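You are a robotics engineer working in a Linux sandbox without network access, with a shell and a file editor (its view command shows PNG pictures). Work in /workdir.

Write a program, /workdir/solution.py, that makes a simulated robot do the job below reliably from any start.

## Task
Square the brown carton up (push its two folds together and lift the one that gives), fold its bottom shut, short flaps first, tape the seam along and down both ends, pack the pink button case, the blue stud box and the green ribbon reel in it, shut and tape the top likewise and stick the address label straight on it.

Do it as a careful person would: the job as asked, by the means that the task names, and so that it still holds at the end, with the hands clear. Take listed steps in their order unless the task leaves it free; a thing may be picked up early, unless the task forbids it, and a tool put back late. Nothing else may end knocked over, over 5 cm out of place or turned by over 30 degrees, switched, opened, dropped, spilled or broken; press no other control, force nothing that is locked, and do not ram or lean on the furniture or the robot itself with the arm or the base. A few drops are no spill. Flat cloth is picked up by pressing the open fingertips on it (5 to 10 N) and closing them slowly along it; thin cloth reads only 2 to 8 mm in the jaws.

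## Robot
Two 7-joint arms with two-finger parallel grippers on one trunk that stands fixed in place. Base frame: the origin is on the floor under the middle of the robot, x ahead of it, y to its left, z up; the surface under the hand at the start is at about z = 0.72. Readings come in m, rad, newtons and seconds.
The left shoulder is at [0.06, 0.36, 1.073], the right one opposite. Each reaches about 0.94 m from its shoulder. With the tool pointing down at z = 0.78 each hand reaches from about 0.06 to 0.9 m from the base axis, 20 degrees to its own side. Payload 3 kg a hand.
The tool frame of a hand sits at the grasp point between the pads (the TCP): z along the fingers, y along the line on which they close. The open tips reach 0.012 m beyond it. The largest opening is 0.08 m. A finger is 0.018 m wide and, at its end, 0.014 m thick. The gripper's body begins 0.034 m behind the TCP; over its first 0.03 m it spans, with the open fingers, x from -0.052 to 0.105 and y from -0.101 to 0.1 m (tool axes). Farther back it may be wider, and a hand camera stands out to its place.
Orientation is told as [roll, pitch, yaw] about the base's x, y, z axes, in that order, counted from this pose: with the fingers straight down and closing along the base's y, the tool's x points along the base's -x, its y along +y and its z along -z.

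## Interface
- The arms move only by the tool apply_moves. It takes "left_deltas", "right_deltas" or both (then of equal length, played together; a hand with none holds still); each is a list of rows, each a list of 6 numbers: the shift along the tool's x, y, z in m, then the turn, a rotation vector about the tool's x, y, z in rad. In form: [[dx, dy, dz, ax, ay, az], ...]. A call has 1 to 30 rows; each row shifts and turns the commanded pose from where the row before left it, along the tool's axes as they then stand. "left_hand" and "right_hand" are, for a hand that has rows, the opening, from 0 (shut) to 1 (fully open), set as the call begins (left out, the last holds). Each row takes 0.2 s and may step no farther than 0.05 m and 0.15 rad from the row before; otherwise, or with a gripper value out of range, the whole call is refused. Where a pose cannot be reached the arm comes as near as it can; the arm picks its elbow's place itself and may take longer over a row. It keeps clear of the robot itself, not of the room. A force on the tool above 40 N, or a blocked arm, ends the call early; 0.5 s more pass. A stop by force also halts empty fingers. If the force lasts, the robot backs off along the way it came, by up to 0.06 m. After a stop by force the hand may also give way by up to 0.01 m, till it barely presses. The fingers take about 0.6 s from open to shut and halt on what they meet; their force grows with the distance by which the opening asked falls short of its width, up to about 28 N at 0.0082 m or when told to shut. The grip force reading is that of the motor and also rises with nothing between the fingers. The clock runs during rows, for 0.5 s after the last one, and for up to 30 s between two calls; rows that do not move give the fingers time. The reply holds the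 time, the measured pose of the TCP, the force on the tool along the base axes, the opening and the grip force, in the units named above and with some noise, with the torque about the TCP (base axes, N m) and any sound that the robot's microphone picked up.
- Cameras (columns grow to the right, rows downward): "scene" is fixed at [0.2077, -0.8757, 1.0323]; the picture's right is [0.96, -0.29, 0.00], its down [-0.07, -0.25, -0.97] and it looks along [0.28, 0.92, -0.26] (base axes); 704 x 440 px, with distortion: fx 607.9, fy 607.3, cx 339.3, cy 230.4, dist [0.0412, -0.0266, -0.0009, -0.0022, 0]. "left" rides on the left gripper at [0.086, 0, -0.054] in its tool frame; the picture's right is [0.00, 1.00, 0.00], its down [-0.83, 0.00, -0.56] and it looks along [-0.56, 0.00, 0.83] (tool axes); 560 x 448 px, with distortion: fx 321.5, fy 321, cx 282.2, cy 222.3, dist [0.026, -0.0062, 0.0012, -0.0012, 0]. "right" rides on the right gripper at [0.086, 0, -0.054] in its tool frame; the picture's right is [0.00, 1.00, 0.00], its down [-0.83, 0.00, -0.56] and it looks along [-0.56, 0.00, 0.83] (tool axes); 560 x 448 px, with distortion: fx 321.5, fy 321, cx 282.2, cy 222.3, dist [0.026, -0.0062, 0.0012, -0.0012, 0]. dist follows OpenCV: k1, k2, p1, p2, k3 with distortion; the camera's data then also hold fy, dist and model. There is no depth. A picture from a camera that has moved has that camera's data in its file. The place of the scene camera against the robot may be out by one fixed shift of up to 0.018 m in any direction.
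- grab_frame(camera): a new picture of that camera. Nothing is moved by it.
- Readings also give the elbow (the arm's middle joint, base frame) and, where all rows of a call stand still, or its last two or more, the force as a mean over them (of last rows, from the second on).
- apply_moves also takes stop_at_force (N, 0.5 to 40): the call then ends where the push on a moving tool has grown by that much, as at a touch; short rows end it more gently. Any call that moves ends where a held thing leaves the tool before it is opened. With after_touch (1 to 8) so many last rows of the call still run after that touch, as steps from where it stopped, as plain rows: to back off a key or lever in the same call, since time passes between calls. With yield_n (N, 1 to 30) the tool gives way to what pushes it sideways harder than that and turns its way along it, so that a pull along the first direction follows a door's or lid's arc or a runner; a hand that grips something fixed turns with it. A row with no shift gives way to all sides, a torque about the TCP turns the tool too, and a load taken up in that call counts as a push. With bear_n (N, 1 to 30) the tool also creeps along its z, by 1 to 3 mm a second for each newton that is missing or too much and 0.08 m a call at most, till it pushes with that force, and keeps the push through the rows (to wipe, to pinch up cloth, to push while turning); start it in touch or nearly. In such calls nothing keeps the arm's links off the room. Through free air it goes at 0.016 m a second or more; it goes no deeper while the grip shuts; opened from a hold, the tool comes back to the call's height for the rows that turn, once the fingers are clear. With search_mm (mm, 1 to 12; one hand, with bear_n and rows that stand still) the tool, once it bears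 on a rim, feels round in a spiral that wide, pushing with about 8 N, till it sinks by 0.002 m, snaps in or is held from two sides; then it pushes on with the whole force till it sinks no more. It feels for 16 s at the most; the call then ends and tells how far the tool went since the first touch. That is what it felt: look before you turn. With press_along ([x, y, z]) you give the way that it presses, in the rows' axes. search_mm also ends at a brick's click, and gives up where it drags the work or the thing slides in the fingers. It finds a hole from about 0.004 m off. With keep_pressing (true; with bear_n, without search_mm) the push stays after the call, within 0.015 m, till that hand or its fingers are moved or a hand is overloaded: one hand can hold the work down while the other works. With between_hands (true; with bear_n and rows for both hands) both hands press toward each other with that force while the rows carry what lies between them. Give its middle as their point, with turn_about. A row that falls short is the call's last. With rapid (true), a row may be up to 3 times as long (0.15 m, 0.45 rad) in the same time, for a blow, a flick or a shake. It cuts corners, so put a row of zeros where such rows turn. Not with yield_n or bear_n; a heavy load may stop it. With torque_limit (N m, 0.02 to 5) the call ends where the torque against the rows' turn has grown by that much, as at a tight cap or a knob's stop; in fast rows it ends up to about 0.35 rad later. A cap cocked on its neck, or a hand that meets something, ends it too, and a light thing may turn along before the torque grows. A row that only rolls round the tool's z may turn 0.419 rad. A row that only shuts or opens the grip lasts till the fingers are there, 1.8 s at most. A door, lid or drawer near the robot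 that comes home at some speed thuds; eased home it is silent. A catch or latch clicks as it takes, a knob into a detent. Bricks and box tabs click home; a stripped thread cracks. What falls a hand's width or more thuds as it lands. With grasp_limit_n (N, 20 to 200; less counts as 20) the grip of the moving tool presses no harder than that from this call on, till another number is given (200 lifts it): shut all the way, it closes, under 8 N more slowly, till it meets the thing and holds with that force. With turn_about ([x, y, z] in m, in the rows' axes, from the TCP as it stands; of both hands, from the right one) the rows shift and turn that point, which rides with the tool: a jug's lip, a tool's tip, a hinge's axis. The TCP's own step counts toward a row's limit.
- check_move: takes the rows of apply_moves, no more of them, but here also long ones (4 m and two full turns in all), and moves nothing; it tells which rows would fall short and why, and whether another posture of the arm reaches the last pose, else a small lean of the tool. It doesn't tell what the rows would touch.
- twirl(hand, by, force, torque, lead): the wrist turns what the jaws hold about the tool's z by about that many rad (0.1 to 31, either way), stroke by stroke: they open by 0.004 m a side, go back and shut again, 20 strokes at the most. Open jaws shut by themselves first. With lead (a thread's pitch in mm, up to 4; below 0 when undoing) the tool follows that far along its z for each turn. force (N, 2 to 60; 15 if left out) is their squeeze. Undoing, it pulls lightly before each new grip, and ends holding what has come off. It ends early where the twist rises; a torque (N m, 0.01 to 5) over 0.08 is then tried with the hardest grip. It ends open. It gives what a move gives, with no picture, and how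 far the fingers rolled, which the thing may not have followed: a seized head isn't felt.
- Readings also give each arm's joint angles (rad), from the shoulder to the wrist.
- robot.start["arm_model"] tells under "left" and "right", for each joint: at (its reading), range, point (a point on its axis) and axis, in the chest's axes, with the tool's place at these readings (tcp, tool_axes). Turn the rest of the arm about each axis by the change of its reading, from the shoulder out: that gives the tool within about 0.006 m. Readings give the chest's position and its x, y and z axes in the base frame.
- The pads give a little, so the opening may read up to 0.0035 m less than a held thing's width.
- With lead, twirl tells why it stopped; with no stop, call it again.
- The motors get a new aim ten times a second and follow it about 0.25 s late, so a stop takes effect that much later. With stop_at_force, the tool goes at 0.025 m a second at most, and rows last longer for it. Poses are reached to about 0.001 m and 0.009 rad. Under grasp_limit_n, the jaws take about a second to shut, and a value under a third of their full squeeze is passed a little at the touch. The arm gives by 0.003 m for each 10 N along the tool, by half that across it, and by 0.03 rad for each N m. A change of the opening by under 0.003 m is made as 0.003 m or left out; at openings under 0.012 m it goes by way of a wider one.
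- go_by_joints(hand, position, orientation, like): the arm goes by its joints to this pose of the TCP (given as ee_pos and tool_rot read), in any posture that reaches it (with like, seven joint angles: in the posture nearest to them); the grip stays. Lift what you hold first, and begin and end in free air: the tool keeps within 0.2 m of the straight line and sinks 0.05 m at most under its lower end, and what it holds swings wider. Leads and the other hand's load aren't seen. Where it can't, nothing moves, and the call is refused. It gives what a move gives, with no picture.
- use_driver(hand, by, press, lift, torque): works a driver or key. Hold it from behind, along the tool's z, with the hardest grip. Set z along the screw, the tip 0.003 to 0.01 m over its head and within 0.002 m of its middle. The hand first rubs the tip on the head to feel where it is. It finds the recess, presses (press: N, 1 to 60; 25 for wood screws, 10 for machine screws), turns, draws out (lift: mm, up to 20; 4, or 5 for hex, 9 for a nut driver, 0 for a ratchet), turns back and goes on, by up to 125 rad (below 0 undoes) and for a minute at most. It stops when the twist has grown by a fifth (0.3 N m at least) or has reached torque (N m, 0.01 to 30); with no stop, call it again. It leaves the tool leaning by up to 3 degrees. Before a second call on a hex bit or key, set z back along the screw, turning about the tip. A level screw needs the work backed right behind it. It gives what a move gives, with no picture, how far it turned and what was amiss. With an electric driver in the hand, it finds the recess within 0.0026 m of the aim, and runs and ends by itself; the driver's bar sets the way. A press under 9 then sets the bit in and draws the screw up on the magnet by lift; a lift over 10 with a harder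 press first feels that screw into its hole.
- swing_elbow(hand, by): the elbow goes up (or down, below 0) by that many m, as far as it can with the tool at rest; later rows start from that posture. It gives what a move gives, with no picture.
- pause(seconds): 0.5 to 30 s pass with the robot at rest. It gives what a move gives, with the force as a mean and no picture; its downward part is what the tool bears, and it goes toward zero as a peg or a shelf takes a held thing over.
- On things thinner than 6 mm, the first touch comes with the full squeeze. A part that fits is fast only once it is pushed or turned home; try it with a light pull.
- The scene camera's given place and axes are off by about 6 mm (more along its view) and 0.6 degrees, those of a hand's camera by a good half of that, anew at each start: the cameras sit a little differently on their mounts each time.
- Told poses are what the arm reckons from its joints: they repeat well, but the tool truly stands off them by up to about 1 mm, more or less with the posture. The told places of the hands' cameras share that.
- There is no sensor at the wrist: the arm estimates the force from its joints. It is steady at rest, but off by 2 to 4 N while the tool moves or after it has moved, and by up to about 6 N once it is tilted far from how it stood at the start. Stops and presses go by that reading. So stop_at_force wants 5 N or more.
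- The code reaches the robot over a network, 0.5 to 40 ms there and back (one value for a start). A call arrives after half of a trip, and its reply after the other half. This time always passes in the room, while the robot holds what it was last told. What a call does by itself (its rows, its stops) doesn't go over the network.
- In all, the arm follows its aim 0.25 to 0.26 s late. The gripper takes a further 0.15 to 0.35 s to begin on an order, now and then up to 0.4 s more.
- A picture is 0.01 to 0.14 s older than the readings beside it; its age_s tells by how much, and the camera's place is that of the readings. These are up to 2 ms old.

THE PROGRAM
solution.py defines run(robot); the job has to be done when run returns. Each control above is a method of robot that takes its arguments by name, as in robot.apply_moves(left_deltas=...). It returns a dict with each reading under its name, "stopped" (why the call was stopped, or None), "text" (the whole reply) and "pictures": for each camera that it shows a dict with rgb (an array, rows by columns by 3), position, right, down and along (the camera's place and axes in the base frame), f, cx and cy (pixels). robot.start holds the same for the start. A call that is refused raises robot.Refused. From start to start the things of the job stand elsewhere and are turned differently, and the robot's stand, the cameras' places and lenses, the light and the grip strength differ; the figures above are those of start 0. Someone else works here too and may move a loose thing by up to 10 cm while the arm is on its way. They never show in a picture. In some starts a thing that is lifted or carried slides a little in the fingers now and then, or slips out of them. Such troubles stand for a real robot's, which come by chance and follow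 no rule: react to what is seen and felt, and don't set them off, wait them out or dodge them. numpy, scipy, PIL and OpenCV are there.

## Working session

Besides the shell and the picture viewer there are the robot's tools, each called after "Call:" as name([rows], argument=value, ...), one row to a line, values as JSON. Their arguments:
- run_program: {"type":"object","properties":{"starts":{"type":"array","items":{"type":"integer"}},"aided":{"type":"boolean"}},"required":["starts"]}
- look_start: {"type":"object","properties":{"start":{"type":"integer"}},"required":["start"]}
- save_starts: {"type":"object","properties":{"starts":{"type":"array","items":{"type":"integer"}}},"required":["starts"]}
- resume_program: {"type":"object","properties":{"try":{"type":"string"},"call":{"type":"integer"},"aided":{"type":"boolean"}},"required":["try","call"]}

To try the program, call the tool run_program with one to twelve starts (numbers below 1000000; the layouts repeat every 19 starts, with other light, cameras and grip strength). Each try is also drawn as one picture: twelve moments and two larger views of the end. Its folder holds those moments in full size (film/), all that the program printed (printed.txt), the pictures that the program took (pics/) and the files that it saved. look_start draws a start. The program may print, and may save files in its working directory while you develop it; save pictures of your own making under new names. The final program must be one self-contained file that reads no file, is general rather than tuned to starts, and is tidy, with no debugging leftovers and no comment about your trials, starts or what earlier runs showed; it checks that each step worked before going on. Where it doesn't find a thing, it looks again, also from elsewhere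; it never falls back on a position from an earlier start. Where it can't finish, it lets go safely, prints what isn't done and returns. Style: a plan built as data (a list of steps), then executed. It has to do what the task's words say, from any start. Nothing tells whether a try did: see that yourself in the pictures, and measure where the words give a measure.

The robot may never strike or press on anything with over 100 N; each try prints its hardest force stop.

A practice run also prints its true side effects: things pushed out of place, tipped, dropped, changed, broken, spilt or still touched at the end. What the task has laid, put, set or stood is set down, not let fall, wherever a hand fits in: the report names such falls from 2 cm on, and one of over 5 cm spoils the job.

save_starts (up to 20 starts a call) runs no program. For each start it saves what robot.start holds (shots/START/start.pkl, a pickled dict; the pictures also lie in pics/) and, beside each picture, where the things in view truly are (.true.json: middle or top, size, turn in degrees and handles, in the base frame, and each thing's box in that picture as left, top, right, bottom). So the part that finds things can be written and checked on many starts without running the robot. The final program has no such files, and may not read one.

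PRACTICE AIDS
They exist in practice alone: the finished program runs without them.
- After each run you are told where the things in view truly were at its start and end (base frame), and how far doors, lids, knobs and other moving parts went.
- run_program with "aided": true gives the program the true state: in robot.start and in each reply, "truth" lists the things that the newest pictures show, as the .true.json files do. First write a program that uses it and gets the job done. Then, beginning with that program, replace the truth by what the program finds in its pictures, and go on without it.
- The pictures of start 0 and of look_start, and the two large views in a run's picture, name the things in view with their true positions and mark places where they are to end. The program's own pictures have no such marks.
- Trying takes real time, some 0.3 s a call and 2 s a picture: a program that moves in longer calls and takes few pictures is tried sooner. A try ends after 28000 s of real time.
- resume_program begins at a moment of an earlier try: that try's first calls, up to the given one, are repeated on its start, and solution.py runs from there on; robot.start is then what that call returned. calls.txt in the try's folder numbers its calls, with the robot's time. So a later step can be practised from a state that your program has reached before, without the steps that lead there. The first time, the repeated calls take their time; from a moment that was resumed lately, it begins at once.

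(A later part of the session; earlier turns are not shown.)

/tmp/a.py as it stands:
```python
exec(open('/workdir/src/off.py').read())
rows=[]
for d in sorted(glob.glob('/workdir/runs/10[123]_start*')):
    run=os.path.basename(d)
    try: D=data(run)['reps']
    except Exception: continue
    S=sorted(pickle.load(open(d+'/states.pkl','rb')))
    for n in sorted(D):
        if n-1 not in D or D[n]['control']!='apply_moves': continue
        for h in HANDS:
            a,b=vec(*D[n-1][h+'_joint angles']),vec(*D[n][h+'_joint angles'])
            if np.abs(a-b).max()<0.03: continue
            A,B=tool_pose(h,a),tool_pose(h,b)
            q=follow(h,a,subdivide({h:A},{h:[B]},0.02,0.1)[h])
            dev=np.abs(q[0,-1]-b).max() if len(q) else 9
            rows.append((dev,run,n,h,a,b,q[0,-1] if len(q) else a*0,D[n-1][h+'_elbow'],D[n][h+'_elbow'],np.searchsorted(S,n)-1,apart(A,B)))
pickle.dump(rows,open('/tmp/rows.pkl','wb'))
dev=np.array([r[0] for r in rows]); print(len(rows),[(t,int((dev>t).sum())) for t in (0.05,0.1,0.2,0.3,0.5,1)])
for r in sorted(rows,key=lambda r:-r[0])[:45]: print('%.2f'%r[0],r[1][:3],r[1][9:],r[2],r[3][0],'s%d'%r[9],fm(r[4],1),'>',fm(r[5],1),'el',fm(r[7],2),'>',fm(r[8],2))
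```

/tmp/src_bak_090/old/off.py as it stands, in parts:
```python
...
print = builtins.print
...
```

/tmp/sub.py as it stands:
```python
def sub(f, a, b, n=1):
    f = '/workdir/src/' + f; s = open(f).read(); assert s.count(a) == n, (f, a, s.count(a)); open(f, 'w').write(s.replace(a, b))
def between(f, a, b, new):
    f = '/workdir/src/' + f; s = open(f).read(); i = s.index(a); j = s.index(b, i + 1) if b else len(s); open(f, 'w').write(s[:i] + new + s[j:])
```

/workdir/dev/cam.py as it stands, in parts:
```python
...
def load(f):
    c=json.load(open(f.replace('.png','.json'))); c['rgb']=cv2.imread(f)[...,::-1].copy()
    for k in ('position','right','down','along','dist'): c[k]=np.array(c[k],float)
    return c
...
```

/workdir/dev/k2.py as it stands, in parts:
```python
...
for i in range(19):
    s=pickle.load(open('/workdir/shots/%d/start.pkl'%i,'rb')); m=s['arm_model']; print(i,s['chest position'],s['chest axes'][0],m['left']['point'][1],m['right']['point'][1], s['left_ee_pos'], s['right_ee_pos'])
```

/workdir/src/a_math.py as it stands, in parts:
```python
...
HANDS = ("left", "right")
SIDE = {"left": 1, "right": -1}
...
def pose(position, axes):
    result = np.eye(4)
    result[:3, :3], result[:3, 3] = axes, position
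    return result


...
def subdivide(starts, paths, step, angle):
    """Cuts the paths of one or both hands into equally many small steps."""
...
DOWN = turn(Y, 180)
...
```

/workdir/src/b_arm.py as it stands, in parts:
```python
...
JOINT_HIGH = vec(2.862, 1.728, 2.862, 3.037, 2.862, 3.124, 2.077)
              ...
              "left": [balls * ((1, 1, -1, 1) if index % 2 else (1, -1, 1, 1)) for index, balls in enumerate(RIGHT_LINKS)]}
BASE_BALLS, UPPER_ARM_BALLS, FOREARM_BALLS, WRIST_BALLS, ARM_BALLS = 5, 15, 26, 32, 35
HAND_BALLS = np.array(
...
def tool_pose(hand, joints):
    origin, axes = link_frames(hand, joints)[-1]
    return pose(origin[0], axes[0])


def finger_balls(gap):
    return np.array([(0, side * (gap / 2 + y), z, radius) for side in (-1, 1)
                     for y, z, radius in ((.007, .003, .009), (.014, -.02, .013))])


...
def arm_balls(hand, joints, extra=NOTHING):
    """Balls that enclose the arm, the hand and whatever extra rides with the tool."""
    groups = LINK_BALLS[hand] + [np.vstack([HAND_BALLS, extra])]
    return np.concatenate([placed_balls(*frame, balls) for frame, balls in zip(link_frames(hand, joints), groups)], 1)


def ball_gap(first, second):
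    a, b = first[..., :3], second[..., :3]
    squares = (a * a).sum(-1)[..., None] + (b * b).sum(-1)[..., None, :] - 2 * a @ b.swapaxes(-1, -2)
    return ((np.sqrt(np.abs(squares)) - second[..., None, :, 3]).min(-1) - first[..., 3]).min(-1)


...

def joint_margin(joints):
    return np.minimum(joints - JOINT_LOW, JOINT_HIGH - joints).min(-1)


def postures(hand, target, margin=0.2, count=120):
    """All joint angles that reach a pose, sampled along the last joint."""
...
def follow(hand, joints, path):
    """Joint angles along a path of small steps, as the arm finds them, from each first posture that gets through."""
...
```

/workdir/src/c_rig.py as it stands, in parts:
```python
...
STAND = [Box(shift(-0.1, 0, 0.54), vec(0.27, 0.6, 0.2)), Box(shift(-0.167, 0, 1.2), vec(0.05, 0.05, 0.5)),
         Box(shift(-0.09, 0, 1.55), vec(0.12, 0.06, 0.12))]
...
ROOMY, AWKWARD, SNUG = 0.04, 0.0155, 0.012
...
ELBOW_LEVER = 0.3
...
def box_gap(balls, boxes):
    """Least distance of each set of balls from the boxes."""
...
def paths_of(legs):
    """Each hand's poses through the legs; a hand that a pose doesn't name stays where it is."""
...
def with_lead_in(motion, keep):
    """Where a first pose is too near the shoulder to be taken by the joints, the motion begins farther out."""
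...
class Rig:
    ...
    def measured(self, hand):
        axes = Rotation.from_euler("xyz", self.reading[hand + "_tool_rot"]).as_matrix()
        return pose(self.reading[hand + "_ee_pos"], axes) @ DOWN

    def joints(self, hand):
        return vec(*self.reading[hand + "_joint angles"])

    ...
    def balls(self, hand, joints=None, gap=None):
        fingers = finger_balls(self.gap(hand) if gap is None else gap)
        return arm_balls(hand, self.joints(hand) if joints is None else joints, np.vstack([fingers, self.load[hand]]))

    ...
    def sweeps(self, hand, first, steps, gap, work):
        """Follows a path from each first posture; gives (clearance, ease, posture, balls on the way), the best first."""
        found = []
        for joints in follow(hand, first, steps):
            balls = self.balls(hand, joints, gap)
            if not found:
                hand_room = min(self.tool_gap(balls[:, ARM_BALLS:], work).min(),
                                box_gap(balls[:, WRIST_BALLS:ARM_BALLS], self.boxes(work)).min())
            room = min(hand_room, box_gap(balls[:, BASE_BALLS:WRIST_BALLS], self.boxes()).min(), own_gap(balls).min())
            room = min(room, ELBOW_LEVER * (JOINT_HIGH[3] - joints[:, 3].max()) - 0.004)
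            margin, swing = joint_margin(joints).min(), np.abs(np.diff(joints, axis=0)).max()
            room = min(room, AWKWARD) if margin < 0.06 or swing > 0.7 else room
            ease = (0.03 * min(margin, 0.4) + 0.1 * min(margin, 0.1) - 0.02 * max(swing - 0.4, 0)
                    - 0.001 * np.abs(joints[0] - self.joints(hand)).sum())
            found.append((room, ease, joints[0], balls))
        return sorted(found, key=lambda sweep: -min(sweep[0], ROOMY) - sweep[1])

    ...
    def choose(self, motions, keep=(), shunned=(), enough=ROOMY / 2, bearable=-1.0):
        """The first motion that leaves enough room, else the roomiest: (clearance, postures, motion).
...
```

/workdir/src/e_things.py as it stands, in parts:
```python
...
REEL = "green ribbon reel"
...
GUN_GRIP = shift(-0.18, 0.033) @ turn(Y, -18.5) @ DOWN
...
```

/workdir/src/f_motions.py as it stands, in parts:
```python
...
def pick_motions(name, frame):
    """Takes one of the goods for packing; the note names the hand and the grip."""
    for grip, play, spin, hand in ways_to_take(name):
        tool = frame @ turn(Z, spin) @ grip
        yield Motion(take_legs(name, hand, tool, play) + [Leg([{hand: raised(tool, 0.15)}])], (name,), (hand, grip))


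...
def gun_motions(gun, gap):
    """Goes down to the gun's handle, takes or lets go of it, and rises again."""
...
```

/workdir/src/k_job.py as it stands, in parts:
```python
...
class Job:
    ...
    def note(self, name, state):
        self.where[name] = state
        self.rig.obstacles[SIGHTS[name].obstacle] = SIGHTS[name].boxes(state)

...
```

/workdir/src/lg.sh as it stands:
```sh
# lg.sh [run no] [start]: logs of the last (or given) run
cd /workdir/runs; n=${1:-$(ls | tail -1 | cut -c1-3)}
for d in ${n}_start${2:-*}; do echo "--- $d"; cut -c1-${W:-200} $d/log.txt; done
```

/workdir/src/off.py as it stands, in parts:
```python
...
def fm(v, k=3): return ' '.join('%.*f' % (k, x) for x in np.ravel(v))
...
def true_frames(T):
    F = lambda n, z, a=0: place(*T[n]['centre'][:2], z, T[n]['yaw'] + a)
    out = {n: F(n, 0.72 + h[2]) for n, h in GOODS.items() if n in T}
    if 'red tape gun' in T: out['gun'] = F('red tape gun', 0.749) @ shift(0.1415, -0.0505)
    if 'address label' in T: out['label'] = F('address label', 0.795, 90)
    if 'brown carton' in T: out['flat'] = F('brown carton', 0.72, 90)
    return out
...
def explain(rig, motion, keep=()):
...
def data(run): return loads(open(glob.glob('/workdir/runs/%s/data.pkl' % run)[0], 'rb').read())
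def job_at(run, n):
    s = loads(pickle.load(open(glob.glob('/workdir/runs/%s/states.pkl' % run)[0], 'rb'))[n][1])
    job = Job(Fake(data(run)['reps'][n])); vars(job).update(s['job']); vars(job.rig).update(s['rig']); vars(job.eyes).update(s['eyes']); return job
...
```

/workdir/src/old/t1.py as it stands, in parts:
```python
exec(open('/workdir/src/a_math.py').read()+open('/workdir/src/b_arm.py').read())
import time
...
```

```bash
cd /workdir; exec 2>&1; sed -i "s/10\[123\]_start/10[23]_start/" /tmp/a.py; time python3 /tmp/a.py
```

```text
3408 [(0.05, 190), (0.1, 96), (0.2, 49), (0.3, 32), (0.5, 25), (1, 18)]
9.00 102 27 112 r s2 0.2 0.4 0.1 2.7 -0.3 0.1 2.1 > 0.3 0.4 0.0 2.7 -0.1 0.1 1.9 el 0.24 -0.32 1.34 > 0.25 -0.30 1.33
9.00 103 36 114 r s2 0.3 0.4 -0.1 2.8 -0.4 -0.0 2.1 > 0.0 -0.1 0.3 2.9 0.1 0.4 1.7 el 0.25 -0.32 1.34 > 0.09 -0.33 1.40
9.00 103 40 345 l s15 -0.8 -0.1 1.9 2.7 2.2 -0.3 -1.3 > -1.3 -0.1 2.3 2.4 1.7 0.0 -0.4 el 0.08 0.27 1.39 > 0.09 0.25 1.38
9.00 103 53 471 r s16 1.6 0.2 -1.9 2.8 0.7 0.8 -3.1 > 0.3 -0.9 -0.9 2.8 -0.3 0.3 -3.3 el 0.14 -0.31 1.39 > -0.13 -0.48 1.32
9.00 103 60 415 l s15 2.5 -0.4 -1.5 2.4 1.9 -0.2 -1.6 > 1.8 0.1 -0.9 2.3 1.3 0.4 -0.2 el 0.20 0.37 1.36 > 0.10 0.25 1.38
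2.10 103 36 251 r s7 -1.7 0.2 0.9 2.9 -0.7 -0.1 -0.3 > -1.4 -0.6 1.1 2.9 1.2 0.8 -1.6 el 0.11 -0.49 1.37 > 0.11 -0.19 1.35
2.06 103 40 233 r s9 -0.9 0.5 0.3 2.9 -0.2 -0.4 -0.6 > -1.3 -0.7 1.0 2.9 1.2 0.8 -1.5 el 0.22 -0.51 1.31 > 0.08 -0.17 1.34
2.02 102 27 277 r s9 -2.1 0.9 1.8 2.7 -1.3 0.7 0.6 > -0.9 0.2 0.8 3.0 0.2 -0.3 -0.4 el 0.01 -0.60 1.29 > 0.17 -0.42 1.37
2.02 102 27 597 r s22 -2.1 0.9 1.8 2.7 -1.3 0.8 0.6 > -0.9 0.2 0.8 3.0 0.2 -0.3 -0.4 el 0.01 -0.60 1.29 > 0.17 -0.42 1.37
2.00 102 27 571 r s22 -2.1 0.9 1.8 2.7 -1.3 0.7 0.6 > -0.9 0.2 0.8 3.0 0.2 -0.3 -0.4 el 0.01 -0.60 1.29 > 0.17 -0.42 1.37
2.00 102 27 513 r s20 -2.1 0.8 1.8 2.7 -1.2 0.7 0.6 > -0.9 0.2 0.8 3.0 0.2 -0.2 -0.4 el 0.01 -0.59 1.30 > 0.17 -0.41 1.38
1.81 102 33 451 r s18 -0.9 0.1 0.8 3.0 -0.7 0.1 0.9 > -0.5 -0.7 0.8 3.0 0.7 0.8 -0.1 el 0.17 -0.40 1.38 > -0.05 -0.23 1.35
1.79 102 37 513 r s18 -1.0 0.1 0.8 3.0 -0.6 0.1 0.7 > -0.7 -0.7 0.8 3.0 0.7 0.9 -0.2 el 0.16 -0.41 1.38 > -0.03 -0.21 1.35
1.50 102 27 429 l s16 1.2 0.1 -0.4 2.6 2.3 -0.3 -1.7 > 1.2 0.1 -0.3 2.4 1.5 0.1 -1.5 el 0.12 0.28 1.38 > 0.13 0.26 1.38
1.49 103 35 405 l s15 1.1 0.1 -0.2 2.5 2.2 -0.3 -1.7 > 1.0 0.2 -0.1 2.3 1.5 0.1 -1.4 el 0.12 0.27 1.38 > 0.13 0.25 1.37
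1.22 103 40 170 r s7 -2.3 1.0 1.7 2.7 -1.2 0.8 0.1 > -1.5 0.2 0.9 2.9 -0.5 -0.2 -0.4 el -0.05 -0.60 1.26 > 0.13 -0.48 1.37
1.18 103 40 228 r s9 -2.4 1.2 1.8 2.8 -1.3 0.9 0.2 > -1.5 0.2 0.9 2.9 -0.6 -0.2 -0.3 el -0.09 -0.62 1.21 > 0.13 -0.48 1.37
1.15 103 36 244 r s7 -2.4 1.3 1.7 2.8 -1.4 1.1 0.1 > -1.7 0.3 1.0 2.9 -0.6 -0.1 -0.4 el -0.11 -0.62 1.16 > 0.11 -0.49 1.37
0.92 102 33 446 r s18 -1.9 1.5 1.8 2.8 -1.3 1.6 1.2 > -2.4 0.6 2.0 3.0 -0.9 0.7 0.9 el 0.04 -0.68 1.11 > 0.01 -0.52 1.35
0.86 103 38 401 l s16 -0.7 -0.5 1.6 2.8 0.4 0.3 0.8 > -0.8 0.2 1.9 2.8 0.2 0.6 0.4 el 0.01 0.20 1.35 > 0.14 0.33 1.39
0.70 102 37 508 r s18 -2.1 1.3 1.8 2.8 -1.2 1.4 1.0 > -2.5 0.6 2.0 3.0 -1.0 0.7 0.7 el -0.02 -0.66 1.18 > -0.01 -0.51 1.35
0.63 103 60 44 l s1 -0.1 0.5 0.8 2.6 -1.5 0.5 2.0 > -0.9 0.1 1.8 2.7 -0.7 0.4 1.4 el 0.26 0.31 1.33 > 0.14 0.33 1.39
0.62 102 27 475 r s18 -1.6 1.2 1.8 2.8 -1.2 1.3 1.5 > -2.0 0.6 2.0 3.0 -0.9 0.7 1.3 el 0.12 -0.66 1.20 > 0.06 -0.53 1.35
0.53 103 53 516 r s18 -2.2 1.2 1.9 2.8 -1.1 1.4 1.0 > -2.5 0.7 2.0 3.0 -0.9 0.9 0.8 el -0.04 -0.64 1.20 > -0.04 -0.53 1.33
0.51 102 33 153 r s5 -2.2 1.2 2.0 2.9 -1.1 1.3 1.1 > -2.0 0.5 1.9 2.9 -0.9 0.6 1.1 el -0.03 -0.64 1.22 > 0.08 -0.51 1.36
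0.44 103 60 190 r s5 -2.2 1.2 2.0 2.9 -1.1 1.3 1.0 > -2.1 0.5 1.9 3.0 -1.0 0.6 1.0 el -0.05 -0.62 1.23 > 0.07 -0.51 1.36
0.43 102 37 513 l s18 1.6 0.8 -0.7 2.0 0.8 0.7 0.1 > 1.4 0.3 -0.6 2.0 0.2 0.8 0.4 el 0.10 0.10 1.26 > 0.13 0.20 1.35
0.40 103 38 145 r s5 -2.2 1.1 2.0 2.9 -1.0 1.2 1.0 > -2.0 0.5 1.9 2.9 -0.9 0.6 1.1 el -0.04 -0.62 1.24 > 0.08 -0.51 1.36
0.36 103 62 169 r s5 -2.2 1.1 2.1 3.0 -1.0 1.2 0.9 > -2.1 0.5 2.0 3.0 -0.9 0.6 1.0 el -0.05 -0.62 1.24 > 0.07 -0.50 1.37
0.35 103 40 138 r s5 -2.2 1.2 2.1 3.0 -1.0 1.2 1.2 > -2.0 0.5 1.9 3.0 -0.9 0.6 1.2 el -0.03 -0.63 1.24 > 0.08 -0.51 1.36
0.32 103 35 374 l s14 1.8 -0.2 -1.0 2.8 -0.8 0.4 1.6 > 1.7 0.3 -0.9 2.9 -0.9 -0.1 1.8 el 0.13 0.35 1.39 > 0.11 0.20 1.35
0.30 102 27 574 r s22 -0.7 0.5 0.5 2.9 0.3 -0.5 -0.6 > -2.4 0.2 2.0 2.9 -1.0 0.0 0.5 el 0.24 -0.46 1.32 > 0.09 -0.43 1.39
0.29 103 36 187 r s5 -2.2 1.1 2.1 3.0 -1.0 1.2 1.2 > -2.0 0.5 1.9 3.0 -0.9 0.6 1.3 el -0.04 -0.62 1.25 > 0.08 -0.50 1.37
0.29 103 60 283 r s9 -1.6 0.3 1.6 2.1 0.4 2.2 0.1 > -2.6 0.4 1.7 2.6 0.8 1.3 -0.5 el 0.14 -0.45 1.38 > -0.01 -0.50 1.36
0.29 103 35 357 l s13 1.9 0.5 -0.9 2.3 -0.8 0.2 1.7 > 2.2 0.7 -1.0 2.4 -0.6 0.0 1.8 el 0.06 0.16 1.33 > -0.02 0.13 1.29
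0.27 103 49 137 l s4 -1.9 -0.4 2.1 2.0 1.3 2.5 1.3 > -1.7 0.2 2.0 2.6 0.6 2.9 0.4 el 0.18 0.24 1.35 > 0.13 0.39 1.39
0.27 102 37 109 r s2 0.1 0.4 -0.1 2.8 -0.6 -0.0 2.1 > -0.2 -0.1 0.4 2.9 0.2 0.4 1.6 el 0.25 -0.35 1.34 > 0.09 -0.34 1.40
0.26 103 53 201 r s5 -0.9 -0.9 0.7 2.8 0.6 1.1 -0.2 > -0.9 -1.0 0.9 3.0 0.8 1.1 -0.4 el -0.02 -0.17 1.33 > -0.04 -0.13 1.28
0.26 103 64 150 l s4 -1.9 -0.4 2.1 2.0 1.3 2.5 1.3 > -1.7 0.2 2.0 2.6 0.6 2.9 0.4 el 0.18 0.24 1.35 > 0.13 0.39 1.39
0.26 103 62 482 r s18 1.0 -0.8 -1.3 2.9 -1.0 0.9 0.8 > 1.8 -0.3 -1.9 2.9 -0.8 0.4 0.8 el 0.02 -0.57 1.32 > 0.16 -0.47 1.36
0.25 103 53 204 r s5 -0.9 -1.0 0.9 3.0 0.8 1.1 -0.4 > -1.0 -0.7 1.3 3.0 1.2 0.8 -0.3 el -0.04 -0.13 1.28 > 0.02 -0.16 1.33
0.25 103 53 519 r s18 -2.5 0.7 2.0 3.0 -0.9 0.9 0.8 > -1.6 0.2 1.3 3.0 -0.6 0.3 0.7 el -0.04 -0.53 1.33 > 0.14 -0.45 1.38
0.23 103 60 414 l s15 2.1 -0.4 -1.1 2.8 1.9 -0.3 -2.2 > 2.5 -0.4 -1.5 2.4 1.9 -0.2 -1.6 el 0.17 0.41 1.38 > 0.20 0.37 1.36
0.23 103 60 187 r s5 -2.0 1.4 2.1 2.8 -1.0 1.6 1.1 > -2.2 1.2 2.0 2.9 -1.1 1.3 1.0 el -0.01 -0.66 1.17 > -0.05 -0.62 1.23
0.23 103 38 142 r s5 -2.0 1.3 2.1 2.8 -1.0 1.5 1.1 > -2.2 1.1 2.0 2.9 -1.0 1.2 1.0 el 0.00 -0.66 1.18 > -0.04 -0.62 1.24

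real	0m8.530s
user	0m8.616s
sys	0m0.072s
```

```bash
cd /workdir; exec 2>&1; cat > /tmp/a.py <<'E'
exec(open('/workdir/src/off.py').read())
rows=pickle.load(open('/tmp/rows.pkl','rb'))
from collections import defaultdict
T=defaultdict(list)
for dev,run,n,h,a,b,p,e0,e1,s,dist in rows:
    if dist<0.03 or dev>5: continue
    out=(e0[1]*SIDE[h]-0.36)
    T[(round(out/0.1), round(max(a[3],b[3])/0.15) if max(a[3],b[3])>2.4 else 0)].append(dev)
ks=sorted({k[1] for k in T})
print('q4   ',*['%12.2f'%(k*0.15) for k in ks])
for o in sorted({k[0] for k in T}): print('%5.1f'%(o*0.1),*['%4d %3d%% %.1f'%(len(T[o,k]),100*np.mean(np.array(T[o,k])>0.15),max(T[o,k])) if T[o,k] else ' '*13 for k in ks])
print()
for r in rows:
    dev,run,n,h,a,b,p,e0,e1,s,dist=r
    if e0[1]*SIDE[h]-0.36>0.2 and max(a[3],b[3])>2.65 and dist>0.03 and run[:3]=='102': print('%.2f'%dev,run[9:],n,h[0],'s%d'%s,'%.2f'%dist,fm(a,2),'>',fm(b,2),'pred',fm(p,2))
E
python3 /tmp/a.py | head -60
```

```text
q4            0.00         2.40         2.55         2.70         2.85         3.00
 -0.3  186   1% 0.4    8   0% 0.0   13   0% 0.1   10   0% 0.0   12   0% 0.1    5   0% 0.0
 -0.2  349   1% 0.2   30   6% 0.3   38   0% 0.1   89   0% 0.1   43   2% 0.9    6  33% 0.3
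 -0.1  325   0% 0.1   21   0% 0.1   39   5% 1.5   42   4% 0.3   23   4% 0.2    2   0% 0.1
  0.0  365   0% 0.1   21   0% 0.1   52   0% 0.1   39   2% 0.6   32   9% 0.3    3  33% 1.8
  0.1  127   0% 0.0   10   0% 0.0   23   4% 0.3   20   0% 0.1   39   5% 2.1   15  13% 1.8
  0.2  170   0% 0.2   13   0% 0.0   46   0% 0.1   64   0% 0.1   43   6% 2.1   13  53% 2.0
  0.3  129   2% 0.2   18   0% 0.0   40   0% 0.0   81   0% 0.1   40   2% 1.2   24  66% 1.2

0.05 27 102 r s2 0.08 -1.34 1.41 1.93 2.70 -1.18 1.55 0.34 > -1.59 1.47 2.06 2.92 -1.08 1.56 0.30 pred -1.56 1.53 2.04 2.91 -1.10 1.61 0.33
0.00 27 118 r s2 0.05 1.80 -1.34 -1.20 2.72 -1.15 1.49 0.36 > 1.66 -1.42 -1.12 2.86 -1.10 1.53 0.35 pred 1.66 -1.42 -1.12 2.86 -1.10 1.53 0.35
0.01 27 153 r s4 0.10 1.56 -0.66 -1.77 2.75 1.03 0.86 0.06 > 1.80 -0.86 -2.12 2.77 1.01 0.69 -0.20 pred 1.79 -0.87 -2.12 2.77 1.00 0.68 -0.20
0.08 27 157 r s4 0.24 1.84 -0.93 -2.08 2.77 1.09 0.60 -0.24 > 1.68 -0.67 -2.02 2.78 1.22 0.92 1.35 pred 1.75 -0.60 -2.07 2.78 1.27 0.99 1.33
0.01 27 159 r s4 0.10 1.71 -0.69 -2.09 2.77 1.18 0.93 1.34 > 0.94 -0.40 -1.32 2.90 1.22 1.20 1.59 pred 0.93 -0.39 -1.31 2.90 1.22 1.21 1.58
0.00 27 174 r s5 0.07 1.29 -1.14 -0.97 2.80 -0.88 1.35 1.38 > 1.22 -1.13 -1.10 2.94 -1.03 1.23 1.40 pred 1.22 -1.13 -1.10 2.94 -1.03 1.23 1.40
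0.21 27 177 r s5 0.10 1.22 -1.13 -1.10 2.94 -1.03 1.23 1.40 > 1.54 -0.64 -1.41 2.88 -1.10 0.71 1.52 pred 1.59 -0.85 -1.48 2.87 -1.25 0.90 1.61
2.02 27 277 r s9 0.13 -2.12 0.86 1.77 2.71 -1.29 0.74 0.62 > -0.94 0.17 0.78 2.95 0.19 -0.25 -0.42 pred -1.89 0.79 1.30 2.76 -1.83 0.54 0.98
0.62 27 475 r s18 0.08 -1.65 1.23 1.85 2.78 -1.19 1.34 1.50 > -2.04 0.60 2.04 3.01 -0.95 0.67 1.28 pred -1.78 1.23 1.69 2.95 -1.39 1.25 1.53
2.00 27 513 r s20 0.13 -2.13 0.81 1.79 2.71 -1.25 0.69 0.62 > -0.92 0.17 0.76 2.95 0.17 -0.25 -0.39 pred -1.85 0.71 1.28 2.75 -1.82 0.46 1.02
2.00 27 571 r s22 0.13 -2.11 0.86 1.77 2.71 -1.29 0.74 0.62 > -0.94 0.17 0.77 2.95 0.17 -0.25 -0.41 pred -1.89 0.79 1.30 2.76 -1.83 0.54 0.97
0.01 27 589 r s22 0.12 -2.31 1.09 1.75 2.76 -1.26 0.87 0.12 > -2.06 1.05 1.29 2.70 -1.69 0.67 0.31 pred -2.06 1.04 1.29 2.70 -1.69 0.66 0.32
0.00 27 591 r s22 0.06 -2.06 1.05 1.29 2.70 -1.69 0.67 0.31 > -1.94 1.14 1.09 2.61 -1.91 0.65 0.41 pred -1.94 1.14 1.09 2.61 -1.91 0.65 0.41
0.01 27 595 r s22 0.20 -1.90 1.17 1.04 2.58 -1.96 0.65 0.43 > -2.31 1.06 1.77 2.76 -1.23 0.86 0.12 pred -2.32 1.05 1.77 2.76 -1.22 0.85 0.11
2.02 27 597 r s22 0.13 -2.11 0.89 1.77 2.71 -1.29 0.76 0.62 > -0.94 0.17 0.77 2.95 0.17 -0.26 -0.41 pred -1.90 0.82 1.31 2.76 -1.84 0.56 0.97
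0.05 27 613 r s23 0.05 -1.69 1.46 2.02 2.72 -1.07 1.41 -0.15 > -1.85 1.50 2.12 2.86 -0.98 1.41 -0.17 pred -1.81 1.55 2.11 2.85 -1.01 1.46 -0.15
0.00 27 628 l s24 0.05 -1.40 0.84 1.42 2.73 -2.50 0.66 0.22 > -1.24 0.93 1.23 2.66 -2.63 0.72 0.26 pred -1.24 0.93 1.23 2.66 -2.63 0.72 0.26
0.05 28 138 r s4 0.24 1.82 -0.94 -2.14 2.52 0.77 0.77 0.06 > 1.60 -0.68 -2.08 2.68 1.24 0.94 1.39 pred 1.65 -0.63 -2.12 2.67 1.27 0.99 1.37
0.02 28 140 r s4 0.10 1.62 -0.70 -2.13 2.67 1.20 0.95 1.38 > 1.01 -0.22 -1.52 2.77 1.32 1.33 1.56 pred 1.01 -0.24 -1.53 2.77 1.32 1.32 1.56
0.00 28 155 r s5 0.06 1.09 -1.10 -0.99 2.77 -0.88 1.33 1.34 > 1.11 -1.03 -1.17 2.84 -1.03 1.17 1.37 pred 1.11 -1.03 -1.17 2.84 -1.03 1.17 1.37
0.02 28 158 r s5 0.10 1.11 -1.03 -1.17 2.84 -1.03 1.17 1.37 > 1.49 -0.79 -1.55 2.77 -1.20 0.86 1.55 pred 1.49 -0.81 -1.55 2.76 -1.21 0.88 1.55
0.02 28 160 r s5 0.14 1.49 -0.79 -1.55 2.77 -1.20 0.86 1.55 > 1.25 -1.02 -1.04 2.70 -0.88 1.27 1.42 pred 1.23 -1.00 -1.03 2.70 -0.86 1.26 1.41
0.00 28 453 r s18 0.07 1.18 -0.92 -1.23 2.77 -1.02 1.08 1.35 > 1.20 -0.83 -1.41 2.86 -1.19 0.91 1.42 pred 1.20 -0.83 -1.41 2.86 -1.19 0.91 1.42
0.01 28 456 r s18 0.09 1.20 -0.83 -1.41 2.86 -1.19 0.91 1.42 > 1.75 -0.74 -1.88 2.71 -1.39 0.70 1.67 pred 1.75 -0.76 -1.87 2.71 -1.40 0.71 1.67
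0.03 28 458 r s18 0.14 1.75 -0.74 -1.88 2.71 -1.39 0.70 1.67 > 1.28 -0.89 -1.23 2.77 -0.99 1.06 1.44 pred 1.27 -0.86 -1.22 2.77 -0.97 1.03 1.42
0.00 29 165 r s2 0.05 1.16 -1.25 -1.18 2.72 -1.09 1.42 -0.27 > 1.01 -1.34 -1.10 2.87 -1.05 1.46 -0.28 pred 1.01 -1.35 -1.10 2.87 -1.05 1.46 -0.28
0.02 29 202 r s4 0.09 1.14 -0.57 -1.79 2.72 0.76 1.09 -0.13 > 1.45 -0.81 -2.16 2.64 0.64 0.90 -0.22 pred 1.46 -0.80 -2.17 2.64 0.65 0.90 -0.23
0.10 29 206 r s4 0.23 1.48 -0.83 -2.13 2.68 0.70 0.82 -0.25 > 1.44 -0.54 -2.11 2.68 0.96 1.07 1.28 pred 1.53 -0.47 -2.19 2.67 1.02 1.14 1.24
0.04 29 208 r s4 0.10 1.45 -0.58 -2.16 2.66 0.91 1.07 1.28 > 1.09 0.06 -1.80 2.69 1.14 1.64 1.29 pred 1.04 0.07 -1.76 2.69 1.14 1.65 1.28
0.00 31 182 r s5 0.06 1.04 -1.12 -1.00 2.77 -0.89 1.33 1.29 > 1.06 -1.04 -1.18 2.84 -1.04 1.18 1.32 pred 1.06 -1.04 -1.18 2.84 -1.04 1.18 1.33
0.02 31 185 r s5 0.10 1.06 -1.04 -1.18 2.84 -1.04 1.18 1.32 > 1.43 -0.81 -1.55 2.77 -1.22 0.87 1.51 pred 1.43 -0.84 -1.55 2.77 -1.23 0.89 1.52
0.02 31 187 r s5 0.14 1.43 -0.81 -1.55 2.77 -1.22 0.87 1.51 > 1.21 -1.03 -1.04 2.70 -0.88 1.28 1.38 pred 1.20 -1.01 -1.04 2.71 -0.87 1.26 1.37
0.00 31 545 r s18 0.07 1.06 -0.78 -1.17 2.78 -0.91 0.97 1.21 > 1.11 -0.67 -1.35 2.87 -1.05 0.77 1.27 pred 1.11 -0.67 -1.35 2.87 -1.05 0.77 1.27
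0.00 32 153 r s5 0.06 1.04 -1.12 -1.00 2.77 -0.89 1.34 1.29 > 1.07 -1.04 -1.18 2.84 -1.04 1.18 1.32 pred 1.07 -1.04 -1.18 2.84 -1.04 1.18 1.33
0.03 32 156 r s5 0.10 1.07 -1.04 -1.18 2.84 -1.04 1.18 1.32 > 1.43 -0.81 -1.54 2.77 -1.22 0.87 1.51 pred 1.43 -0.84 -1.55 2.77 -1.23 0.89 1.52
0.02 32 158 r s5 0.14 1.43 -0.81 -1.54 2.77 -1.22 0.87 1.51 > 1.21 -1.03 -1.04 2.71 -0.88 1.28 1.38 pred 1.19 -1.01 -1.03 2.71 -0.87 1.26 1.37
0.04 32 328 r s12 0.32 -1.63 0.77 1.01 2.67 0.93 0.95 -0.96 > -0.98 0.80 0.75 2.05 0.73 1.16 0.96 pred -0.95 0.78 0.72 2.05 0.76 1.18 0.95
0.00 32 458 r s18 0.07 1.08 -0.83 -1.19 2.79 -0.95 1.01 1.26 > 1.12 -0.73 -1.37 2.87 -1.11 0.83 1.32 pred 1.12 -0.73 -1.37 2.87 -1.11 0.82 1.32
0.02 32 461 r s18 0.10 1.12 -0.73 -1.37 2.87 -1.11 0.83 1.32 > 1.78 -0.59 -1.93 2.73 -1.28 0.55 1.57 pred 1.77 -0.60 -1.92 2.72 -1.29 0.56 1.58
0.00 33 86 r s2 0.07 1.50 -1.29 -1.18 2.74 -1.10 1.44 0.08 > 1.27 -1.44 -1.04 2.95 -1.03 1.52 0.06 pred 1.27 -1.44 -1.04 2.95 -1.03 1.52 0.06
0.15 33 127 r s4 0.24 1.70 -0.69 -2.15 2.80 1.07 0.82 -0.52 > 1.69 -0.52 -2.16 2.65 0.93 1.12 1.29 pred 1.83 -0.44 -2.29 2.64 1.00 1.20 1.23
0.15 33 150 r s5 0.06 -1.99 1.34 2.08 2.77 -1.02 1.53 1.11 > -2.15 1.21 1.99 2.92 -1.09 1.31 1.06 pred -2.09 1.36 1.94 2.91 -1.17 1.45 1.12
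0.51 33 153 r s5 0.10 -2.15 1.21 1.99 2.92 -1.09 1.31 1.06 > -2.01 0.50 1.90 2.94 -0.95 0.58 1.07 pred -1.84 1.01 1.65 2.89 -1.34 1.04 1.29
0.00 33 185 r s7 0.12 -2.29 1.18 1.72 2.70 -1.35 0.96 0.26 > -2.18 1.16 1.32 2.72 -1.77 0.79 0.42 pred -2.18 1.16 1.32 2.72 -1.77 0.79 0.42
0.00 33 187 r s7 0.06 -2.18 1.16 1.32 2.72 -1.77 0.79 0.42 > -2.07 1.23 1.12 2.64 -1.98 0.77 0.50 pred -2.07 1.23 1.12 2.64 -1.98 0.77 0.50
0.01 33 191 r s7 0.20 -2.04 1.26 1.07 2.61 -2.03 0.77 0.50 > -2.38 1.16 1.76 2.78 -1.33 0.96 0.26 pred -2.38 1.16 1.77 2.78 -1.32 0.95 0.25
0.02 33 247 r s9 0.12 -2.34 0.94 1.75 2.72 -1.19 0.74 0.17 > -2.07 0.87 1.26 2.70 -1.68 0.52 0.45 pred -2.06 0.85 1.25 2.70 -1.68 0.50 0.46
0.00 33 248 r s9 0.06 -2.07 0.87 1.26 2.70 -1.68 0.52 0.45 > -1.93 1.00 1.05 2.61 -1.94 0.54 0.59 pred -1.92 1.00 1.05 2.61 -1.94 0.54 0.59
0.03 33 252 r s9 0.20 -1.89 1.04 1.00 2.58 -2.00 0.55 0.61 > -2.45 0.93 1.81 2.80 -1.17 0.73 0.15 pred -2.46 0.91 1.82 2.80 -1.15 0.71 0.14
0.05 33 300 r s12 0.31 -1.70 0.64 0.99 2.84 0.96 1.01 -1.09 > -1.13 0.67 0.84 2.34 0.80 1.09 0.84 pred -1.08 0.64 0.79 2.33 0.84 1.12 0.81
0.92 33 446 r s18 0.08 -1.90 1.50 1.81 2.77 -1.33 1.60 1.16 > -2.36 0.60 2.04 3.00 -0.94 0.67 0.86 pred -2.08 1.52 1.63 2.94 -1.50 1.53 1.14
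Exception ignored on flushing sys.stdout:
BrokenPipeError: [Errno 32] Broken pipe
```

```bash
cd /workdir; exec 2>&1; cat > /tmp/a.py <<'E'
exec(open('/workdir/src/off.py').read())
rows=pickle.load(open('/tmp/rows.pkl','rb'))
out=[]
for dev,run,n,h,a,b,p,e0,e1,s,dist in rows:
    if dist<0.03 or dev>5 or max(a[3],b[3])<2.6: continue
    A,B=tool_pose(h,a),tool_pose(h,b)
    q=follow(h,a,subdivide({h:A},{h:[B]},0.02,0.1)[h])[0]
    bl=arm_balls(h,q,finger_balls(0.05))
    def g(i,j):
        G=np.linalg.norm(bl[:,i,None,:3]-bl[:,None,j,:3],axis=-1)-bl[:,i,None,3]-bl[:,None,j,3]; k=np.unravel_index(G.argmin(),G.shape); return G.min(),k[1]+i.start,k[2]+j.start
    out.append((dev,run,n,h,g(slice(20,26),slice(0,8)),g(slice(26,35),slice(0,10)),g(slice(35,60),slice(0,15)),q[:,3].max(),a, box_gap(bl[:,5:],STAND).min()))
for key,name in ((lambda r:r[4][0],'fore-base'),(lambda r:r[5][0],'wrist-base'),(lambda r:r[6][0],'hand-upper'),(lambda r:r[9],'stand')):
    o=sorted(out,key=key); print(name)
    for k in range(0,200,20): c=o[k:k+20]; print('  %.3f..%.3f  dev>0.12: %d'%(key(c[0]),key(c[-1]),sum(r[0]>0.12 for r in c)))
    print('  rest',sum(r[0]>0.12 for r in o[200:]),len(o)-200)
E
python3 /tmp/a.py | head -60
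```

```text
fore-base
  -0.024..0.007  dev>0.12: 17
  0.008..0.013  dev>0.12: 4
  0.013..0.016  dev>0.12: 2
  0.017..0.024  dev>0.12: 3
  0.025..0.030  dev>0.12: 2
  0.030..0.034  dev>0.12: 4
  0.034..0.039  dev>0.12: 0
  0.039..0.044  dev>0.12: 0
  0.044..0.049  dev>0.12: 0
  0.049..0.058  dev>0.12: 2
  rest 18 492
wrist-base
  -0.002..0.025  dev>0.12: 17
  0.025..0.030  dev>0.12: 4
  0.030..0.033  dev>0.12: 3
  0.034..0.042  dev>0.12: 2
  0.043..0.047  dev>0.12: 2
  0.048..0.050  dev>0.12: 5
  0.050..0.056  dev>0.12: 0
  0.056..0.061  dev>0.12: 1
  0.061..0.066  dev>0.12: 0
  0.066..0.070  dev>0.12: 1
  rest 17 492
hand-upper
  0.045..0.070  dev>0.12: 4
  0.071..0.083  dev>0.12: 5
  0.083..0.094  dev>0.12: 7
  0.094..0.101  dev>0.12: 2
  0.101..0.107  dev>0.12: 1
  0.107..0.114  dev>0.12: 5
  0.115..0.120  dev>0.12: 0
  0.120..0.123  dev>0.12: 4
  0.123..0.128  dev>0.12: 1
  0.128..0.132  dev>0.12: 0
  rest 23 492
stand
  -0.004..0.028  dev>0.12: 1
  0.028..0.045  dev>0.12: 2
  0.048..0.062  dev>0.12: 0
  0.062..0.071  dev>0.12: 3
  0.071..0.076  dev>0.12: 2
  0.077..0.083  dev>0.12: 0
  0.083..0.088  dev>0.12: 0
  0.088..0.094  dev>0.12: 0
  0.094..0.099  dev>0.12: 0
  0.100..0.103  dev>0.12: 1
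  rest 43 492
```

```bash
cd /workdir; exec 2>&1; python3 - <<'E'
exec(open('/tmp/sub.py').read())
sub('b_arm.py','''def joint_margin(joints):''','''def fold_gap(balls):
    """How far the forearm stays from the shoulder; where it comes too near, the arm swings its elbow away by itself."""
    return ball_gap(balls[..., ELBOW_BALLS:FOREARM_BALLS, :], balls[..., :BASE_BALLS + 3, :]) + 0.012


def joint_margin(joints):''')
sub('b_arm.py','BASE_BALLS, UPPER_ARM_BALLS, FOREARM_BALLS, WRIST_BALLS, ARM_BALLS = 5, 15, 26, 32, 35','BASE_BALLS, UPPER_ARM_BALLS, ELBOW_BALLS, FOREARM_BALLS, WRIST_BALLS, ARM_BALLS = 5, 15, 20, 26, 32, 35')
sub('c_rig.py','room = min(room, ELBOW_LEVER * (JOINT_HIGH[3] - joints[:, 3].max()) - 0.004)','room = min(room, fold_gap(balls).min(), ELBOW_LEVER * (JOINT_HIGH[3] - joints[:, 3].max()) - 0.004)')
E
cat > /tmp/a.py <<'E'
exec(open('/workdir/src/off.py').read())
job=job_at('103_start36',214); rig=job.rig
D=data('103_start36')['reps']; rig.reading.update(D[242]); rig.aim={h:rig.measured(h) for h in HANDS}
tool=pose(D[249]['right_ee_pos'],Rotation.from_euler('xyz',D[249]['right_tool_rot']).as_matrix())@DOWN
gun=tool@np.linalg.inv(GUN_GRIP); job.note('tape gun',gun)
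for m in gun_motions(gun,0):
    m=with_lead_in(m,()); p=paths_of(m.legs); st=subdivide({'right':p['right'][0]},p,0.03,0.14)['right']
    first=postures('right',p['right'][0]); print(len(first)); first=first[::max(1,len(first)//16)]
    for room,ease,q0,b in rig.sweeps('right',first,st,0.05,m.work)[:5]:
        q=follow('right',q0,st)[0]
        print('%.3f %.4f'%(room,ease),fm(q0,2),'| swing %.2f total %.2f margin %.2f'%(np.abs(np.diff(q,axis=0)).max(),np.ptp(q,axis=0).max(),joint_margin(q).min()),'| low',fm(q[len(q)//2],2))
    print()
job=job_at('103_start40',396); rig=job.rig; t=time.time()
r,g,m=rig.choose(pick_motions(REEL,job.where[REEL]),bearable=SNUG); print(r,explain(rig,m),time.time()-t)
E
python3 /tmp/a.py; for s in 53 64 42; do W=170 bash src/lg.sh 103 $s | sed -n '/== 20/,/== 24/p' | grep -v "find.*tape s"; done
```

```text
37
0.044 0.0085 -1.58 -0.77 1.18 2.76 1.29 0.95 -1.61 | swing 0.27 total 1.11 margin 0.19 | low -2.24 -0.70 2.06 2.69 1.95 0.72 -2.12
0.039 0.0066 -0.96 -0.38 0.57 2.82 0.84 0.53 -1.34 | swing 0.39 total 1.50 margin 0.14 | low -0.74 0.37 0.41 2.55 2.11 0.04 -2.71
0.044 0.0040 1.45 0.99 -1.89 2.75 1.40 1.15 -1.66 | swing 0.14 total 0.86 margin 0.20 | low 1.07 0.95 -1.19 2.72 2.00 0.96 -2.01
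0.044 0.0040 -1.18 -0.44 0.80 2.80 0.97 0.61 -1.43 | swing 0.57 total 1.45 margin 0.16 | low -0.80 0.39 0.46 2.54 2.15 0.02 -2.78
0.034 0.0058 -0.74 -0.34 0.34 2.84 0.71 0.47 -1.26 | swing 0.31 total 1.46 margin 0.13 | low -0.53 0.34 0.22 2.58 2.02 0.11 -2.58

69
0.041 0.0139 -2.20 1.47 1.71 2.68 -1.48 1.23 0.27 | swing 0.10 total 0.64 margin 0.22 | low -2.34 1.49 1.13 2.72 -2.02 1.01 0.21
0.037 0.0143 -2.34 0.80 1.78 2.73 -1.07 0.64 0.09 | swing 0.25 total 1.07 margin 0.23 | low -1.87 0.80 0.94 2.64 -1.93 0.33 0.56
0.041 0.0085 0.86 -0.99 -1.41 2.71 -1.23 0.80 0.18 | swing 0.13 total 0.83 margin 0.26 | low 1.06 -1.04 -2.08 2.68 -1.93 0.57 0.42
0.044 0.0082 -0.54 -0.26 0.23 2.79 0.60 0.40 -1.08 | swing 0.29 total 1.57 margin 0.20 | low -0.39 0.33 0.09 2.60 1.99 0.15 -2.52
0.044 0.0073 -1.02 -0.33 0.74 2.76 0.86 0.50 -1.26 | swing 0.50 total 1.62 margin 0.22 | low -0.79 0.38 0.45 2.54 2.14 0.02 -2.76

0.013945170154078451 13 l:feeder b47 @52%; 20 l:wall b54 @0% 0.6639358997344971
== 20 @544 t=1117 (1875s) take the tape gun
== 21 @558 t=1143 (1901s) tape the top
   room 564 11
   find 566 held s0.55/0.11 off -1 1 0.3   
   room 574 10
   heard 600 ['snap']
   heard 604 ['snap']
== 22 @604 t=1275 (2230s) put the tape gun back
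== 23 @617 t=1296 (2261s) check the top tape
   find 623 carton s0.24/0.74 off -0 -0 -0.1 84 83 89 89 89  
   tape 629 1.00 1.00 0.00
Could not check the top tape: the tape doesn't run along the seam and down both ends
== 20 @629 t=1313 (2284s) take the tape gun
   find 634 carton s0.25/0.75 off 0 -0 0.0 84 84 90 90 89  
== 21 @646 t=1339 (2317s) tape the top
   room 652 11
   find 654 held s0.52/0.10 off -2 -0 0.1   
   room 660 10
   heard 691 ['snap']
== 22 @694 t=1450 (2597s) put the tape gun back
== 23 @707 t=1472 (2637s) check the top tape
   find 713 carton s0.27/0.81 off 1 -0 -0.5 85 84 89 90 89  
   tape 719 1.00 1.00 1.00
== 24 @719 t=1489 (2660s) peel the label off
== 20 @498 t=984 (1604s) take the tape gun
== 21 @512 t=1010 (1633s) tape the top
   find 520 held s0.53/0.10 off -3 -3 -0.4   
   heard 562 ['snap']
   DAB 562 -0.123 -0.044 22.000 5 ['snap'] 21.7 0.0251
== 22 @565 t=1116 (1840s) put the tape gun back
== 23 @580 t=1141 (1888s) check the top tape
   find 585 carton s0.27/0.77 off -10 1 -0.6 86 87 90 89 89  
   tape 591 0.87 1.00 0.00
Could not check the top tape: the tape doesn't run along the seam and down both ends
== 20 @591 t=1156 (1914s) take the tape gun
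   find 596 carton s0.27/0.75 off 0 0 -0.1 87 88 90 89 89  
== 21 @610 t=1184 (1959s) tape the top
   find 617 held s0.53/0.10 off -3 -1 0.0   
   heard 628 ['snap']
   heard 631 ['snap']
   heard 649 ['snap']
   heard 653 ['snap']
== 22 @653 t=1278 (2165s) put the tape gun back
== 23 @667 t=1301 (2193s) check the top tape
   find 672 carton s0.25/0.68 off 0 -1 -0.2 85 83 90 89 89  
   tape 677 1.00 1.00 1.00
== 24 @677 t=1314 (2208s) peel the label off
== 20 @493 t=975 (1525s) take the tape gun
== 21 @507 t=1001 (1558s) tape the top
   find 515 held s0.52/0.10 off 2 1 0.1   
Could not tape the top: the roller doesn't lay tape on the lid
   heard 539 ['snap']
   find 548 carton s0.32/0.64 off 0 1 -0.1 87 56 87 86 90  
== 20 @558 t=1090 (1722s) take the tape gun
== 21 @570 t=1110 (1748s) tape the top
   find 577 held s0.56/0.11 off 1 -0 -0.1   
   heard 612 ['snap']
== 22 @615 t=1206 (1951s) put the tape gun back
== 23 @628 t=1228 (1992s) check the top tape
   find 634 carton s0.30/0.82 off 1 -0 -0.1 86 85 89 89 90  
   tape 640 1.00 1.00 1.00
== 24 @640 t=1242 (2012s) peel the label off
```

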